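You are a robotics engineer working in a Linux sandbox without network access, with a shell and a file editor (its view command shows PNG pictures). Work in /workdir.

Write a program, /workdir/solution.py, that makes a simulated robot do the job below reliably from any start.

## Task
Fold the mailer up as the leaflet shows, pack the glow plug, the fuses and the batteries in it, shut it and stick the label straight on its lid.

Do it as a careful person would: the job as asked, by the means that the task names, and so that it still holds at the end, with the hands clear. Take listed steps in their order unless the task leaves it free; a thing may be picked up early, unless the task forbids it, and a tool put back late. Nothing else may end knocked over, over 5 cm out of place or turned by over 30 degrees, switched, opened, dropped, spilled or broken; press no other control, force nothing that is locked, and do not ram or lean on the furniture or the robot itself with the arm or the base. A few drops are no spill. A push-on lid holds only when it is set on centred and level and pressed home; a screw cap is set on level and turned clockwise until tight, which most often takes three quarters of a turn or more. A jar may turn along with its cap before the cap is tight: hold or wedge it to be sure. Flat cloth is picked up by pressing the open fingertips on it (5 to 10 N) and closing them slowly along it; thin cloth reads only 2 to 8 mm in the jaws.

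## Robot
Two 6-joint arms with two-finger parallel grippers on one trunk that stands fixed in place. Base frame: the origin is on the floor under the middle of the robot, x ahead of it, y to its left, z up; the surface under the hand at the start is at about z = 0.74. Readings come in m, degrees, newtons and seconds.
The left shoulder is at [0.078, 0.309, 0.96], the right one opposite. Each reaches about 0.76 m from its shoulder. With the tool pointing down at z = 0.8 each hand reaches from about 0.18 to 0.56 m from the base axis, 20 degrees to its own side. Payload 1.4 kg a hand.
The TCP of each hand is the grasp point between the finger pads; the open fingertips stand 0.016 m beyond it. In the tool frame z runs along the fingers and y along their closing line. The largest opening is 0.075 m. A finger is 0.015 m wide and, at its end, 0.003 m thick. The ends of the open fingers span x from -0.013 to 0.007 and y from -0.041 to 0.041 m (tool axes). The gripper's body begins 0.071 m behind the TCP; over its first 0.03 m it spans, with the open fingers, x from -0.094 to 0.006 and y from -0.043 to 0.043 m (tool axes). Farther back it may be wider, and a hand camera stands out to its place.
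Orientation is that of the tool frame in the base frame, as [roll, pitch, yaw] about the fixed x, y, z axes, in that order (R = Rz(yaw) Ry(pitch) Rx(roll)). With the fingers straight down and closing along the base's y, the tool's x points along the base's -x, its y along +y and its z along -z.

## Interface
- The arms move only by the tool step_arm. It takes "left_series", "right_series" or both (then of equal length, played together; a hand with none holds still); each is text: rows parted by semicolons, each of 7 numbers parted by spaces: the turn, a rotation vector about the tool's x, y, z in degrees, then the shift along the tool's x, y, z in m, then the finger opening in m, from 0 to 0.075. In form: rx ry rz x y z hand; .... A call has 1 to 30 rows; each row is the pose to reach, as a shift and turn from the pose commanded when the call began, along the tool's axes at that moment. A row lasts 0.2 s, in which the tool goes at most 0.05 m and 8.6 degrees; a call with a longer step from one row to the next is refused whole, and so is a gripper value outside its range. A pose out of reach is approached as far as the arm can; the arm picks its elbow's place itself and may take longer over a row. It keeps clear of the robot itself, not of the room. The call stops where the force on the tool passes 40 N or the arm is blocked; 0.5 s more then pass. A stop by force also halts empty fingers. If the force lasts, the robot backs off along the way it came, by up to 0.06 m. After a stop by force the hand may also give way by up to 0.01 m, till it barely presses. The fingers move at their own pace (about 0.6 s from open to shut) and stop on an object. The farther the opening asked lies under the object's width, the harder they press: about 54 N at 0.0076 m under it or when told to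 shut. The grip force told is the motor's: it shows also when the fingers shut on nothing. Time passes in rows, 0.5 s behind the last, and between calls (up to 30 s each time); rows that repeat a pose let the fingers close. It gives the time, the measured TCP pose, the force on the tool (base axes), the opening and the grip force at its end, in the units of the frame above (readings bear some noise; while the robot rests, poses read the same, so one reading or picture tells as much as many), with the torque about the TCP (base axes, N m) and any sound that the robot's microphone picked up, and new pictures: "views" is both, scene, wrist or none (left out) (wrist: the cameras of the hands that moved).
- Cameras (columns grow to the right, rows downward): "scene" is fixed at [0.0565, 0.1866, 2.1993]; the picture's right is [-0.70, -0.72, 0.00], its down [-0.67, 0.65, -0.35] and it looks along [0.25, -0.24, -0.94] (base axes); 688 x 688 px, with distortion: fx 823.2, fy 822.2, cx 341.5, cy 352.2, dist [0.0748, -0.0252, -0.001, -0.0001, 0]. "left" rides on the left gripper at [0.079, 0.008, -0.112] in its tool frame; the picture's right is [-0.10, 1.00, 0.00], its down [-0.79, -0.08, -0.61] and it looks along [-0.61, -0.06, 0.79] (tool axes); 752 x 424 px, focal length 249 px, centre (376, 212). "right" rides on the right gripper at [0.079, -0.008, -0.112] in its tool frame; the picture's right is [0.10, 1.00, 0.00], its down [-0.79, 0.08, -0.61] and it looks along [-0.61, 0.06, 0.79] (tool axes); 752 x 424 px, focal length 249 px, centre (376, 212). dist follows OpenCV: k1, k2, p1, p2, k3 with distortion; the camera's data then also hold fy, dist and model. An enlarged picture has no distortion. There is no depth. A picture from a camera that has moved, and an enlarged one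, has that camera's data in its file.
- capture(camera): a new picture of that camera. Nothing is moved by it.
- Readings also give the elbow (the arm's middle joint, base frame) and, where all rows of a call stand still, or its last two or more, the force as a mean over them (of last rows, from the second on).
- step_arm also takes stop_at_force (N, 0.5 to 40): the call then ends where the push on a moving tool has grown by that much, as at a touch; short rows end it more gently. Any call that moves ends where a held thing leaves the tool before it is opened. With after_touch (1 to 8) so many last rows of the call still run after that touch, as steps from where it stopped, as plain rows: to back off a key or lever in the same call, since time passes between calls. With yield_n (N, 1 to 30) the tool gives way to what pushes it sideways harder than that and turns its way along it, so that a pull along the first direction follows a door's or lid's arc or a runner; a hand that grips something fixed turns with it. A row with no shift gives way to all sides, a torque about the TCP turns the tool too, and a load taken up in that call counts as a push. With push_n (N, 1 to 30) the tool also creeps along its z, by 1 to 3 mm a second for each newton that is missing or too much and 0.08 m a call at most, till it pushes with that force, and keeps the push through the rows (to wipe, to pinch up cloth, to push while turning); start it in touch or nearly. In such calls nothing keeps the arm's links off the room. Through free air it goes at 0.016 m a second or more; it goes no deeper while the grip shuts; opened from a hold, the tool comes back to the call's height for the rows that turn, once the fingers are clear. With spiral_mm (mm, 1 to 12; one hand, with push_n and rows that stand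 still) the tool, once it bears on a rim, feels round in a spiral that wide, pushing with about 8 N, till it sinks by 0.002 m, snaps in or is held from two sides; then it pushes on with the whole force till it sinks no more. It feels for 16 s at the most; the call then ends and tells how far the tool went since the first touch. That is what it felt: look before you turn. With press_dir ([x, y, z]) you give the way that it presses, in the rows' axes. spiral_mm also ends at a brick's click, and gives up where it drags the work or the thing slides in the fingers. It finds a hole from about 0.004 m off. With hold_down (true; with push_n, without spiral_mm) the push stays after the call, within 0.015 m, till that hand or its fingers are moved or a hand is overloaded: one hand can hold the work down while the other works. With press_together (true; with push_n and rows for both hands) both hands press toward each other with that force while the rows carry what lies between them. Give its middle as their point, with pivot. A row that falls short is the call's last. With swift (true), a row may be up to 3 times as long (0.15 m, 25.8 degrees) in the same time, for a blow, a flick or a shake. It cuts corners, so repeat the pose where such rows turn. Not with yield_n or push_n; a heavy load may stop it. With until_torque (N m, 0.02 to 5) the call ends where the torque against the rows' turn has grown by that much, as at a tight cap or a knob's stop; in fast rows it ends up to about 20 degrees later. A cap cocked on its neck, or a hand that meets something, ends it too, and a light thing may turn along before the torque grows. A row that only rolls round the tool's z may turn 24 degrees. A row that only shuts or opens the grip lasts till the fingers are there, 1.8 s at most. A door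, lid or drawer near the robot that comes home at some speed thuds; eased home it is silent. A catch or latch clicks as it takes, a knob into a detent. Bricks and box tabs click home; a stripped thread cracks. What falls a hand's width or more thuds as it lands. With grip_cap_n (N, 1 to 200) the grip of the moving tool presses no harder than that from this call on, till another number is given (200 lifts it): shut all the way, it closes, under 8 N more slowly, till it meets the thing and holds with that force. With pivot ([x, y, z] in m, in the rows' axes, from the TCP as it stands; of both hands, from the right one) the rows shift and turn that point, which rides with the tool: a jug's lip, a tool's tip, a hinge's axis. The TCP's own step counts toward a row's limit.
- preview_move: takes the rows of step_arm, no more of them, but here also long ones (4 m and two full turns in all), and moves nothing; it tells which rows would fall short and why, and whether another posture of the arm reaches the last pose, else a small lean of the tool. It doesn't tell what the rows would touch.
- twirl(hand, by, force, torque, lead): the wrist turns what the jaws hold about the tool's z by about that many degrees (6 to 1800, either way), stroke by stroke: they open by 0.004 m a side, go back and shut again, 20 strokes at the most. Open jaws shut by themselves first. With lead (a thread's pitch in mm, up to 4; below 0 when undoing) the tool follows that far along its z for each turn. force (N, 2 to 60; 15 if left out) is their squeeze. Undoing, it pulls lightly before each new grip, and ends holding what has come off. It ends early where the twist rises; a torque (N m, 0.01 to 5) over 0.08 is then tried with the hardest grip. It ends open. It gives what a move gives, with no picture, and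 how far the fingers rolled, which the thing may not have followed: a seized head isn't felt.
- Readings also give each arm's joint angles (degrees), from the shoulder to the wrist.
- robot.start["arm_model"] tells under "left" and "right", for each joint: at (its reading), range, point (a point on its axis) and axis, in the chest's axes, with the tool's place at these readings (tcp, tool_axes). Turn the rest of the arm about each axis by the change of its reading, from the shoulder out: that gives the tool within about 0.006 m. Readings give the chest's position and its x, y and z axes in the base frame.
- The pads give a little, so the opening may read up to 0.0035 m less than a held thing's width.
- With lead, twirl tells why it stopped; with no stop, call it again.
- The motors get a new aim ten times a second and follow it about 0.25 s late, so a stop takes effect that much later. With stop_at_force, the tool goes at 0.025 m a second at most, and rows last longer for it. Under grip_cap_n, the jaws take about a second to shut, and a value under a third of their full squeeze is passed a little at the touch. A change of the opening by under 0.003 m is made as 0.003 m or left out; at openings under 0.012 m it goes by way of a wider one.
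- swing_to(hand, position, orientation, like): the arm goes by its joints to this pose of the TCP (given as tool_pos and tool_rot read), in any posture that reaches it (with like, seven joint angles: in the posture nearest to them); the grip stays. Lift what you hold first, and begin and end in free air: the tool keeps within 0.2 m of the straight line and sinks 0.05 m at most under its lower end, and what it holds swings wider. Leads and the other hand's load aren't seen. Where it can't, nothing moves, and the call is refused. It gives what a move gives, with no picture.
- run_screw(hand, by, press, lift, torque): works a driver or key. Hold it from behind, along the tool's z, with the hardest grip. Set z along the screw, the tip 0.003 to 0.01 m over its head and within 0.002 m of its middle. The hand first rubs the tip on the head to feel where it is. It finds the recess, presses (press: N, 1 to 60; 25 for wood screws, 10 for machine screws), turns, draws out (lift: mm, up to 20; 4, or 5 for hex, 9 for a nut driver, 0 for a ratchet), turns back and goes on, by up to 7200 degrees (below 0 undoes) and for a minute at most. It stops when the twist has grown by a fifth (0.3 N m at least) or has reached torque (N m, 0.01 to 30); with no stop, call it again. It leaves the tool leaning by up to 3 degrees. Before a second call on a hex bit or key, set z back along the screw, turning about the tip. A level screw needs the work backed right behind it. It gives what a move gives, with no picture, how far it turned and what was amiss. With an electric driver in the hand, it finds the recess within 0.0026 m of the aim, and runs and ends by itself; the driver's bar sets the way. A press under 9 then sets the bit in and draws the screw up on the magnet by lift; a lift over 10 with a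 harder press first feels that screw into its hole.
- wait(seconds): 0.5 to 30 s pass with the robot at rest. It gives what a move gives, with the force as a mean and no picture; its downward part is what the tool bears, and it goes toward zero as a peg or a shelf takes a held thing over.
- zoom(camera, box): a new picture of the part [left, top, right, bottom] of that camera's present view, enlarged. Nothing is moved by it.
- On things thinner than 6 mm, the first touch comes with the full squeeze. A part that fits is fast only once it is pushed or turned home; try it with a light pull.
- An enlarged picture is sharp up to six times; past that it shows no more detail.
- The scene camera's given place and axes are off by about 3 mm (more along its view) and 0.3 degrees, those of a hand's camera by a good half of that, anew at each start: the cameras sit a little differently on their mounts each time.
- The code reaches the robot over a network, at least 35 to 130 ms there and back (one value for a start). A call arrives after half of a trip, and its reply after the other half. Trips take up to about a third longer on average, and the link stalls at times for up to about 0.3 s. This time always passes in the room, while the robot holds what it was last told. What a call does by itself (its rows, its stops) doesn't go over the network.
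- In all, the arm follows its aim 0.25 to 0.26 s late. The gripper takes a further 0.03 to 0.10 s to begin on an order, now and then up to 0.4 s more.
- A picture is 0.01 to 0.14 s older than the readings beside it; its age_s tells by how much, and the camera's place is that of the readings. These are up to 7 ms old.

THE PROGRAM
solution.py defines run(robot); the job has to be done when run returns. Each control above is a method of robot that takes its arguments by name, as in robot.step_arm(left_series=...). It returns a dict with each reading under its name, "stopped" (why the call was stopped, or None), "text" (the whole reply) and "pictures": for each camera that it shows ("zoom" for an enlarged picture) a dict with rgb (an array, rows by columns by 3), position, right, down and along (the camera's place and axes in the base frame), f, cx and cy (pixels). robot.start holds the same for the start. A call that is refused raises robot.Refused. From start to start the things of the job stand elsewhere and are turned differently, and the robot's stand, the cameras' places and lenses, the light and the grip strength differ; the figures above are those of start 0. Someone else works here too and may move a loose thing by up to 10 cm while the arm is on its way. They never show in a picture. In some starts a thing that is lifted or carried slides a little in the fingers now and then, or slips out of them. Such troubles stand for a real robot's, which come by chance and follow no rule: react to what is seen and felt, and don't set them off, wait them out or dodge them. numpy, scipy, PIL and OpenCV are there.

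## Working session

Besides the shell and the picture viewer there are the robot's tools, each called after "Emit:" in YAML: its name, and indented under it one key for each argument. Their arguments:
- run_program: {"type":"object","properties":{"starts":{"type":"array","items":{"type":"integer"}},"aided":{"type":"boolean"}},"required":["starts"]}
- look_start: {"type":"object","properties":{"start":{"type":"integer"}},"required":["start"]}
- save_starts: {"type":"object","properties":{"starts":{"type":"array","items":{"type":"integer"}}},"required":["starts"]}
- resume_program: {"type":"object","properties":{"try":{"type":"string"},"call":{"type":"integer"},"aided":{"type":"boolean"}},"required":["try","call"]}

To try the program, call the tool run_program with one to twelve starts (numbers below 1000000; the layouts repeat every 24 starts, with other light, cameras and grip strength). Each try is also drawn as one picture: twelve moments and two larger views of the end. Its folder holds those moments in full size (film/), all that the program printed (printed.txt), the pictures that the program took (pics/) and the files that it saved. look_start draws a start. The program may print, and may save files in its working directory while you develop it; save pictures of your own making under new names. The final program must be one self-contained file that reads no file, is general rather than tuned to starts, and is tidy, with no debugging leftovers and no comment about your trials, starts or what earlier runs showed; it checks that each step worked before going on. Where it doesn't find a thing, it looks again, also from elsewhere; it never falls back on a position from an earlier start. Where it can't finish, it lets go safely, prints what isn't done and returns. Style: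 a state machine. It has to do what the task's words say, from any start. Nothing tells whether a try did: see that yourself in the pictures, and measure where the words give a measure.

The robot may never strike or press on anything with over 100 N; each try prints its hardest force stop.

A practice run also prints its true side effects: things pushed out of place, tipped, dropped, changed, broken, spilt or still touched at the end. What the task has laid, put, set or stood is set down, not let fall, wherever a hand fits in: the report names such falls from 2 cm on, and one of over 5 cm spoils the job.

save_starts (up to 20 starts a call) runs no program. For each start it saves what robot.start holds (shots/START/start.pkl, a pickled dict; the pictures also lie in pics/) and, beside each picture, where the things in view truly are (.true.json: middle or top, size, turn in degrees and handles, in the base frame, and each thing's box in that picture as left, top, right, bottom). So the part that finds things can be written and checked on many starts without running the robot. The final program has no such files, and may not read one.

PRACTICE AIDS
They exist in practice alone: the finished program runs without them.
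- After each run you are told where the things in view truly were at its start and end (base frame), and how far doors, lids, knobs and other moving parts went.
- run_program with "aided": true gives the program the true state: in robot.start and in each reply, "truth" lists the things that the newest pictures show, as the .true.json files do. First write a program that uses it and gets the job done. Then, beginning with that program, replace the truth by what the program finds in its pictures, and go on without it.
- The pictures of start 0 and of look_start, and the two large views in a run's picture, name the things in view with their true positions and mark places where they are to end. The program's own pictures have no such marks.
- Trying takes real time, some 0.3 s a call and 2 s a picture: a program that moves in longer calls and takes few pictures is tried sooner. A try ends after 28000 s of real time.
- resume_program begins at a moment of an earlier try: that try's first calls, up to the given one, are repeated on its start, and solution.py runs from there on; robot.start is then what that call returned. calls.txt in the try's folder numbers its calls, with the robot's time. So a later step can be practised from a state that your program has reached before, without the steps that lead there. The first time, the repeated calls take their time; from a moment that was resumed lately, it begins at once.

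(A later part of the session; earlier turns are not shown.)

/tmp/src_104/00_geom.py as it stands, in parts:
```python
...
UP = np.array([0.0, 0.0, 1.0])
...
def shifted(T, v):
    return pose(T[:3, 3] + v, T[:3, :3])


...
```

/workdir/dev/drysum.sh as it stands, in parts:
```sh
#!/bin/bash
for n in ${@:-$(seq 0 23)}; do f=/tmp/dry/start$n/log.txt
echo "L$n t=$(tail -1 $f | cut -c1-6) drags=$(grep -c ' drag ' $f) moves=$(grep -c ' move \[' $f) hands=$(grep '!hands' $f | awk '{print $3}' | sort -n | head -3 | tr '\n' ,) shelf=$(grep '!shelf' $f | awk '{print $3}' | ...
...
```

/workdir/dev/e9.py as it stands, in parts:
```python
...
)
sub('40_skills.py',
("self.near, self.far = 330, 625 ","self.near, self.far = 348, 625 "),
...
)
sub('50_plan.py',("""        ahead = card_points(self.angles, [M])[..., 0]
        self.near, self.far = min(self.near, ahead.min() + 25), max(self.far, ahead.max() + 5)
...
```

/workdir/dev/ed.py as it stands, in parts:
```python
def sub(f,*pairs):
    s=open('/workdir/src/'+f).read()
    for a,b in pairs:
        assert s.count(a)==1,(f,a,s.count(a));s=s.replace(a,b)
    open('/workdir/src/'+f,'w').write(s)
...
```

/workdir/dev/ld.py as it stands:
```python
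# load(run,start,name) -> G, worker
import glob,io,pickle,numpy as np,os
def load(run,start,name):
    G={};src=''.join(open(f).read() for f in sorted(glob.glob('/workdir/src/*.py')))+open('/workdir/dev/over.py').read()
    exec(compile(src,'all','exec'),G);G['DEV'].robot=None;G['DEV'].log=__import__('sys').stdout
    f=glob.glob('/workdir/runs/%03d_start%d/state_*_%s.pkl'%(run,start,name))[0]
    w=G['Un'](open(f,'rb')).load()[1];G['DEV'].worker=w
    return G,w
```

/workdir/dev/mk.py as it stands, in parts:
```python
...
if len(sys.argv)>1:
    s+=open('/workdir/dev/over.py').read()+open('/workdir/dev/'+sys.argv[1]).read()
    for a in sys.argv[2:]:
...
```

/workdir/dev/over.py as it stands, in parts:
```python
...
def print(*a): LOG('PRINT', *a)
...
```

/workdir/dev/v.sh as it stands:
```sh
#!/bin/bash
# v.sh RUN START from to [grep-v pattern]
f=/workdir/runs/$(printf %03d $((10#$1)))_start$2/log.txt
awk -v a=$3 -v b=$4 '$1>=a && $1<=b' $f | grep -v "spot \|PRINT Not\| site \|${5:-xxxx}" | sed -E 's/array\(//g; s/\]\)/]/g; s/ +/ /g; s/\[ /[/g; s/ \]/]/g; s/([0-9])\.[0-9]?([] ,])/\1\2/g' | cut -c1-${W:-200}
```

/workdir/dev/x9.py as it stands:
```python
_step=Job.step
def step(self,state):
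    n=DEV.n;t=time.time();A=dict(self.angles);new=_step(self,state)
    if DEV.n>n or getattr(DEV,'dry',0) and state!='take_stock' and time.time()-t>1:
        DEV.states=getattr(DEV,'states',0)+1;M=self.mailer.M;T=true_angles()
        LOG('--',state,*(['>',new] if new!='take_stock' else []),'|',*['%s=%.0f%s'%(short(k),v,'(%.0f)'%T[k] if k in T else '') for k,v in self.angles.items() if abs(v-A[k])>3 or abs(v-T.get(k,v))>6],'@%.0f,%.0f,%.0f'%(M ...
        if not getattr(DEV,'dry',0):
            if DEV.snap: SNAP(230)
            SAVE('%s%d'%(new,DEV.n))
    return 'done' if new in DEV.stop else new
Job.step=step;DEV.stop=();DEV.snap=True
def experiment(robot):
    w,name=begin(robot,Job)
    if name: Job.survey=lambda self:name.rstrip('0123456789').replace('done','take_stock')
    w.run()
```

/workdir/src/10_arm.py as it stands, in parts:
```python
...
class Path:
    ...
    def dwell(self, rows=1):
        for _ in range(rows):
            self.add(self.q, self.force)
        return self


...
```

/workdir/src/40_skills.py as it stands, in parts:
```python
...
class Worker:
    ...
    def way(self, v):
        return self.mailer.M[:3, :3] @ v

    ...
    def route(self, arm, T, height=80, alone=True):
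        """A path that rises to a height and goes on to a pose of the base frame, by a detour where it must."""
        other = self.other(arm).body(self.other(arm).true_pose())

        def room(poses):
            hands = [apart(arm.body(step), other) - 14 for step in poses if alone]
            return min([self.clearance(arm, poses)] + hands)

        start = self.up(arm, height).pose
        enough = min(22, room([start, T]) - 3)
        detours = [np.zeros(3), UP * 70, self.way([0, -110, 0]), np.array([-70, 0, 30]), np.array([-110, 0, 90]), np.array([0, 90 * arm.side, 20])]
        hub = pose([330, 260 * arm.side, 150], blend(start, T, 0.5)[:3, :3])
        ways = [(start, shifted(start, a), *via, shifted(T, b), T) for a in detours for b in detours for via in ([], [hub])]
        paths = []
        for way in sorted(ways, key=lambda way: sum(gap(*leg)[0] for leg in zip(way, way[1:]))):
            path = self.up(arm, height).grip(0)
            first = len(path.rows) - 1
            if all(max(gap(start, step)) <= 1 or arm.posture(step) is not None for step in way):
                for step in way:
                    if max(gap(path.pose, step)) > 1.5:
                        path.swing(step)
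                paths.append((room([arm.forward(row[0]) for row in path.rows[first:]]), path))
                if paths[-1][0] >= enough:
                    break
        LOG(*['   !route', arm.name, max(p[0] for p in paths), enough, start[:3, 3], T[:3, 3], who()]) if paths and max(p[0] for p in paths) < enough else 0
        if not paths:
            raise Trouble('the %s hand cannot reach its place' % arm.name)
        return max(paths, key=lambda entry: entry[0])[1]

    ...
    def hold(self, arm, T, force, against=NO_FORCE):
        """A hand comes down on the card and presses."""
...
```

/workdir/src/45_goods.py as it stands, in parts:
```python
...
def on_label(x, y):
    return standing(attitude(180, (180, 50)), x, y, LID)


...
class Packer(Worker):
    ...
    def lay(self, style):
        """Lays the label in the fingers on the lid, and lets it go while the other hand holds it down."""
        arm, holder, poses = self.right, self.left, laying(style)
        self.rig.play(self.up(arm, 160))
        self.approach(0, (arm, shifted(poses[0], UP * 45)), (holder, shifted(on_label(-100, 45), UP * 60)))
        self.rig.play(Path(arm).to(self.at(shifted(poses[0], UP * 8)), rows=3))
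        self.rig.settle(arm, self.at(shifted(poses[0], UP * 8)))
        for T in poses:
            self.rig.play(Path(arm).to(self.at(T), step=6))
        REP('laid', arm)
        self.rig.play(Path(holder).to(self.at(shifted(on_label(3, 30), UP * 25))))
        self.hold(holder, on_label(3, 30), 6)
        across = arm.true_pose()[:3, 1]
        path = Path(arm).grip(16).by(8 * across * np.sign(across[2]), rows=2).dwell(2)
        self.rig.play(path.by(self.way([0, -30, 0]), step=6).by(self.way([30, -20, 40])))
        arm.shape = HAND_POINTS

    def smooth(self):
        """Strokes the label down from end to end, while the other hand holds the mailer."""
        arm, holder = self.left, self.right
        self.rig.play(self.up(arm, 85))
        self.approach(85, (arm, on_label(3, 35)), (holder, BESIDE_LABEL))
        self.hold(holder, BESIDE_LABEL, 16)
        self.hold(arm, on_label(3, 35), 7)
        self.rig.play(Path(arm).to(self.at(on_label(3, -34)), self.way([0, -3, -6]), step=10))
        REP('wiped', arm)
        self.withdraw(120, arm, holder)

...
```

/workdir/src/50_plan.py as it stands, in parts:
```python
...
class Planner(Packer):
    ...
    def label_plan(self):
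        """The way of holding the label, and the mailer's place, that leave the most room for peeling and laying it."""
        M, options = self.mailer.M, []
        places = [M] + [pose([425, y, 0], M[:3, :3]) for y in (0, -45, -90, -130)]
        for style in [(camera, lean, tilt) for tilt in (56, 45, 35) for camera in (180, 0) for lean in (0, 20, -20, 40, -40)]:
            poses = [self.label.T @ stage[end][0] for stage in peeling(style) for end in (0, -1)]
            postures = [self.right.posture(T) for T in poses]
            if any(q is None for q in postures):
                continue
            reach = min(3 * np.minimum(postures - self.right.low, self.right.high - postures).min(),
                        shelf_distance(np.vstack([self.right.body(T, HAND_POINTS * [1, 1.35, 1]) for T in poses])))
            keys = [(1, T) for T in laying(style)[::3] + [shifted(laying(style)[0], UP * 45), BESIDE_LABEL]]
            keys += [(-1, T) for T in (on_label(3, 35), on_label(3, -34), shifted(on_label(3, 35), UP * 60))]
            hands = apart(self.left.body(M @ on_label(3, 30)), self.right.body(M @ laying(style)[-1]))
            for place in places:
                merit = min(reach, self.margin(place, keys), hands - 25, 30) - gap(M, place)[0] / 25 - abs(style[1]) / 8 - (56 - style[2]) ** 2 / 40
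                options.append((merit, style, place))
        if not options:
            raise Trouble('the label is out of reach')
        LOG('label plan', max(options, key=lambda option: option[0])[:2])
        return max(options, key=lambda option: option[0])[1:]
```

```bash
cd /workdir; cat > /tmp/e.py <<'E'
import sys; sys.path.insert(0,'/workdir/dev')
from ed import *
sub('45_goods.py',("shifted(on_label(3, 30), UP * 25)","shifted(on_label(-8, 36), UP * 25)"),("self.hold(holder, on_label(3, 30), 6)","self.hold(holder, on_label(-8, 36), 6)"))
sub('50_plan.py',("on_label(3, 30)","on_label(-8, 36)"))
sub('40_skills.py',("""        detours = [np.zeros(3), UP * 70, self.way([0, -110, 0]), np.array([-70, 0, 30]), np.array([-110, 0, 90]), np.array([0, 90 * arm.side, 20])]
""","""        detours = [(0, 0, 0), (0, 0, 70), (-70, 0, 30), (-110, 0, 90), (-40, 0, 150), (0, 90 * arm.side, 20), self.way([0, -110, 0])]
"""))
E
python3 /tmp/e.py; python3 dev/mk.py x9.py; time dev/dryall.sh 2 7 16 22; dev/drysum.sh 2 7 16 22;  grep '!route' /tmp/dry/start{2,7,16,22}/log.txt | sed 's#/tmp/dry/start##; s#/log.txt:# #; s#step/step/##; s#/approach/go/route##; s/\.[0-9]//g; s/  */ /g' | sort -k5 -n | cut -c1-130 | head; W=170 dev/v.sh 104 103 1380 1450
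```

```text
L2 t=750.4  drags=3 moves=9 hands=23,23, shelf= 
L7 t=719.4  drags=2 moves=8 hands=11,13,20, shelf= 
L16 t=686.2  drags=1 moves=6 hands= shelf= 
L22 t=734.4  drags=3 moves=8 hands=11,18,23, shelf= 
16 165 !route left 13 22 [300. 422. 190.] [403. 51 90. ] move_mailer/steer/reach_for
7 199 !route left 16 22 [300. 382 190. ] [393 12 90. ] move_mailer/steer/reach_for
2 253 !route left 18 22 [300. 377. 190.] [393 5 90. ] move_mailer/steer/reach_for
1384 see92 lr ok 537/16 d0,-0,-0 Lto=88(80) Lin=92(99) Lwi=102(100)
1388 hold l [-86 -17 62] aim [-89 -12 65] F [-3 -1 20] | fr=90 fl=31 Rwi=100 LF=90 LB=90 Lou=90 Lto=94 Lin=86 Lwi=100 @428,0,-90 t0
1393 !card -1 row 0 r:flap 3
1396 pinched r [23 58 180] aim [25 56 179] F [3 -2 -0] w 2 | fr=90 li=-3 fl=33 Rwi=100 LF=90 LB=90 Lou=90 Lto=94 Lin=86 Lwi=100 @429,0,-90 t0
1396 !card -1 row 4 r:flap 14
1399 turned 100 r [23 69 167] aim [25 71 166] F [2 -2 2] w 2 | fr=90 li=-10 fl=98 Rwi=100 LF=90 LB=90 Lou=90 Lto=94 Lin=86 Lwi=100 @429,0,-90 t0
1411 see93 lr ok 501/59 d-1,0,-0 Lto=88(93) Lin=92(86) Lwi=103(100)
1411 -- fold_flap | fl=55(55) @421,-5,-91 @429,1,-90 t0 c981
1421 see94 lr ok 451/41 d1,0,0 Lto=88(93) Lin=92(86) Lwi=104(100)
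1428 landed r [18 52 194] aim [15 55 195] F [-4 5 2] w 49 | fr=90 ba=90 li=2 fl=58 Rwi=100 LF=90 Lou=90 Lto=93 Lin=86 Lwi=100 @429,1,-90 t0
1428 !card -1 row 7 r:flap 18
1433 STOPPED stopped in row 17 (right hand): the held thing left the tool; the commanded pose is now the measured one
1434 over r [18 -28 71] aim [15 -30 68] F [0 -2 7] w 38 | fr=90 li=72 fl=109 Rto=80 Rwi=100 LF=90 Lou=90 Lto=93 Lin=86 Lwi=100 @441,-1,-90 t0
1443 RESYNC right 1 [-0 -0 0]
1445 see95 lr ok 657/44 d5,-2,-2 li=94() Rto=88(80) Rin=92(99) Lto=88(93) Lin=92(86) Lwi=104(100)
1445 -- shut_lid | li=94 fl=90 Rto=88(80) Rin=92(99) @428,-7,-93 @431,-5,-92 t0 c1004
1445 label plan (np.float64(28.0), (0, 20, 45))
real	2m33.786s
user	4m37.101s
sys	0m0.965s
```

```bash
cd /workdir; grep -n "inside\|^ *[0-9.]* set l" runs/104_start103/log.txt | cut -c1-120;  python3 - <<'E'
import sys; sys.path.insert(0,'/workdir/dev')
import glob,pickle
from ld import load
G,w=load(104,103,'take_stock1004')
s=G['Un'](open(glob.glob('/workdir/runs/104_start103/state_*_take_stock1004.pkl')[0],'rb')).load()
import numpy as np
tr=s[5];ma=tr['mailer'];M=G['flat_pose'](ma['centre'][0]*1000,ma['centre'][1]*1000,ma['yaw'])
for n in ('glow plug','fuses','batteries','mailer lid','mailer tuck flap','mailer front wall'):
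    t=tr[n];print(n,G['apply'](G['inv'](M),np.array(t['centre'])*1000-[0,0,740]),t.get('yaw'),t.get('tilt'),t.get('now'))
E
ls runs/104_start103/pics | grep png | tail -60 | tr '\n' ' '
```

```text
319:1085.6 inside [np.False_, np.False_, np.False_] None
328:1138.5 set l [-2.5 -2.1 10.8] aim [ 0.   1.  12.2] F [ 0.6 -0.8  4.5] w 21.3 | fr=90 ba=89 RF=90 Rou=90 Rto=80 Rin=9
331:1144.2 inside [np.True_, np.False_, np.False_] (array([3., 1., 5.]), np.float64(-0.21062272903626067))
336:1161.1 inside [np.True_, np.False_, np.False_] (array([  2.1, -25.3,   3.5]), np.float64(-2.4897233447941263))
342:1210.4 set l [-26.6  23.9  20.9] aim [-28.   16.   12.2] F [ 0.1 -0.7  5.2] w 39.2 | fr=90 ba=89 Rin=99 LF=90 Lou=90
345:1220.4 inside [np.True_, np.True_, np.False_] (array([  1.9, -25. ,   4.5]), np.float64(-3.1412453556331497))
351:1261.6 set l [27.1 14.9 12.9] aim [29.  16.  12.1] F [ 1.  -1.8  5.2] w 34.8 | fr=90 ba=89 RF=90 Rou=90 Rto=80 Rin=9
354:1271.6 inside [np.True_, np.True_, np.True_] (array([  1.3, -24.5,   5.6]), np.float64(-2.9126106093336364))
glow plug [ -3.1 -27.1  12. ] -95.0 0 None
fuses [-28.7  19.   11. ] 177.0 0 None
batteries [29.6 13.  11. ] -3.0 0 None
mailer lid [ 1.  1. 57.] None None 91.5
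mailer tuck flap [  0.9 -54.   29. ] None None 88.0
mailer front wall [ -0. -57.  30.] None None 89.3
748_right.png 755_left.png 756_right.png 757_zoom.png 764_scene.png 765_zoom.png 771_left.png 780_zoom.png 792_left.png 793_right.png 794_zoom.png 797_left.png 798_right.png 799_left.png 800_zoom.png 807_scene.png 813_left.png 826_zoom.png 830_left.png 831_right.png 841_zoom.png 844_left.png 845_right.png 846_left.png 856_zoom.png 861_left.png 862_right.png 863_left.png 864_zoom.png 870_left.png 885_zoom.png 889_left.png 890_right.png 900_zoom.png 905_left.png 906_right.png 907_left.png 908_zoom.png 913_left.png 923_zoom.png 927_left.png 928_right.png 938_zoom.png 942_left.png 943_right.png 944_left.png 945_zoom.png 952_left.png 953_right.png 962_left.png 963_right.png 977_left.png 978_right.png 981_left.png 982_right.png 983_zoom.png 988_left.png 989_right.png 997_left.png 998_right.png 
```

```bash
cd /workdir; W=190 dev/v.sh 104 103 1446 1600; grep -h "wiped" runs/{080,083,094,104}*/log.txt | cut -c1-75
```

```text
1473 peeled 0.0
1474 -- peel_label | Rto=88(80) Rin=92(99) @428,-7,-93 @431,-5,-92 t0 c1024
1481 see96 lr ok 307/42 d-5,-1,-1 li=89(92) fl=86(88) Rto=88(80) Lto=88(93) Lin=92(86) Lwi=104(100)
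1494 laid r [8 -23 76] aim [10 -26 66] F [0 0 4] | fr=89 li=92 fl=88 RF=90 Rou=90 Rto=80 Rin=99 Rwi=100 Lto=93 Lwi=100 @433,-2,-93 t0
1500 hold l [12 30 64] aim [8 34 65] F [-0 -1 5] | fr=89 ba=91 li=92 fl=88 RF=90 Rou=90 Rto=80 Rin=99 Rwi=100 Lwi=100 @433,-1,-93 t0
1503 -- lay_label | li=89(91) fl=86(88) Rto=88(80) Rin=92(99) @423,-8,-94 @432,-2,-93 t0 c1045
1511 see97 lr ok 386/64 d1,0,0 li=92(91) fl=83(88) Rto=88(80) Rin=92(99) Lto=88(93) Lwi=103(100)
1515 hold r [72 -5 60] aim [70 0 64] F [1 -1 17] | fr=89 ba=91 li=92 fl=88 RF=90 Rou=90 Rto=80 Rin=99 Rwi=100 Lwi=100 @432,-2,-93 t0
1519 hold l [9 40 63] aim [10 40 65] F [-0 -1 7] | fr=89 ba=91 li=92 fl=88 RF=90 Rou=90 Rto=80 Rin=99 Rwi=100 Lwi=100 @432,-2,-93 t0
1521 wiped l [10 -56 56] aim [10 -38 65] F [1 6 5] | fr=85 li=92 fl=88 RF=90 Rou=90 Rto=80 Rin=99 Rwi=100 LF=90 Lwi=100 @432,-1,-93 t0
1526 see98 lr ok 286/75 d0,1,-0 fl=83(90) Rto=88(80) Rin=92(99) Lto=88(93) Lin=92(86) Lwi=103(100)
1526 on lid left ([8, 15, 60], np.float64(0.41949351004839364))
1526 -- smooth_label | fl=83(90) Rto=88(80) Rin=92(99) @424,-8,-93 @436,-1,-93 t0 c1065
1533 see99 lr ok 686/97 d2,1,-0 fl=83(90) Rto=88(80) Rin=92(99) Lto=88(93) Lwi=103(100)
1533 -- finish > done | fl=83(90) Rto=88(80) Rin=92(99) @426,-6,-94 @436,-1,-93 t0 c1070
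1384.1 wiped l [ 16.4 -54.5  59.9] aim [ 10.  -38.   65.1] F [0.5 5.4 6.5] 
1452.3 wiped l [  8.6 -62.4  54. ] aim [ 10.  -38.   65.1] F [0.7 4.7 5.5] 
1502.1 wiped l [ 12.7 -54.7  61.9] aim [ 10.  -38.   65.1] F [0.8 6.3 6. ] 
1610.2 wiped l [  2.3 -85.3  42.2] aim [ 10.  -38.   65.1] F [-0.8 -0.1  0.
1400.7 wiped l [ 12.2 -55.8  61.2] aim [ 10.  -38.   65.1] F [0.2 5.7 4.5] 
1540.6 wiped l [ -3.1 -86.7  38.1] aim [ 10.  -38.   65.1] F [ 0.3  0.6 -0.
1368.2 wiped l [ 10.5 -62.2  55.1] aim [ 10.  -38.   65.1] F [1.7 5.4 6. ] 
1305.1 wiped l [  6.7 -64.8  53.4] aim [ 10.  -38.   65.1] F [2.  4.7 1. ] 
1459.5 wiped l [  0.7 -82.2  40.9] aim [ 10.  -38.   65.1] F [0.5 0.7 0.3] 
1923.7 wiped l [ -1.4 -87.1  41.6] aim [ 10.  -38.   65.1] F [-0.4 -0.6  0.
1506.7 wiped l [ 15.1 -56.4  59.5] aim [ 10.  -38.   65.1] F [1.1 5.4 6. ] 
1256.6 wiped l [ -1.6 -83.2  41.7] aim [ 10.  -38.   65.1] F [-0.7 -0.3  0.
1342.0 wiped l [ 10.  -63.1  56.8] aim [ 10.  -38.   65.1] F [1.2 4.3 5.2] 
1264.7 wiped l [ 12.2 -54.8  60.8] aim [ 10.  -38.   65.1] F [0.  5.3 5.1] 
1284.0 wiped l [  9.9 -63.1  53.6] aim [ 10.  -38.   65.1] F [1.9 5.6 3.6] 
1521.8 wiped l [ 10.6 -56.8  56.3] aim [ 10.  -38.   65.1] F [1.3 6.  5.9] 
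1297.0 wiped l [ 13.4 -52.9  59.4] aim [ 10.  -38.   65.1] F [0.7 4.9 5.6] 
1475.7 wiped l [ -4.5 -92.9  38.1] aim [ 10.  -38.   65.1] F [-0.2 -1.4  0.
1265.7 wiped l [ 13.3 -54.5  62.6] aim [ 10.  -38.   65.1] F [1.7 5.7 4.5] 
```

```bash
cd /workdir; cat > /tmp/e.py <<'E'
import sys; sys.path.insert(0,'/workdir/dev')
from ed import *
sub('45_goods.py',("on_label(3, -34)), self.way([0, -3, -6]), step=10))","on_label(3, -36)), self.way([0, -0.5, -7]), step=10).dwell())"))
sub('50_plan.py',("on_label(3, -34)","on_label(3, -36)"))
E
python3 /tmp/e.py; python3 dev/mk.py x9.py; rm -rf /tmp/src_110; cp -r src /tmp/src_110
```

```text
(no output)
```

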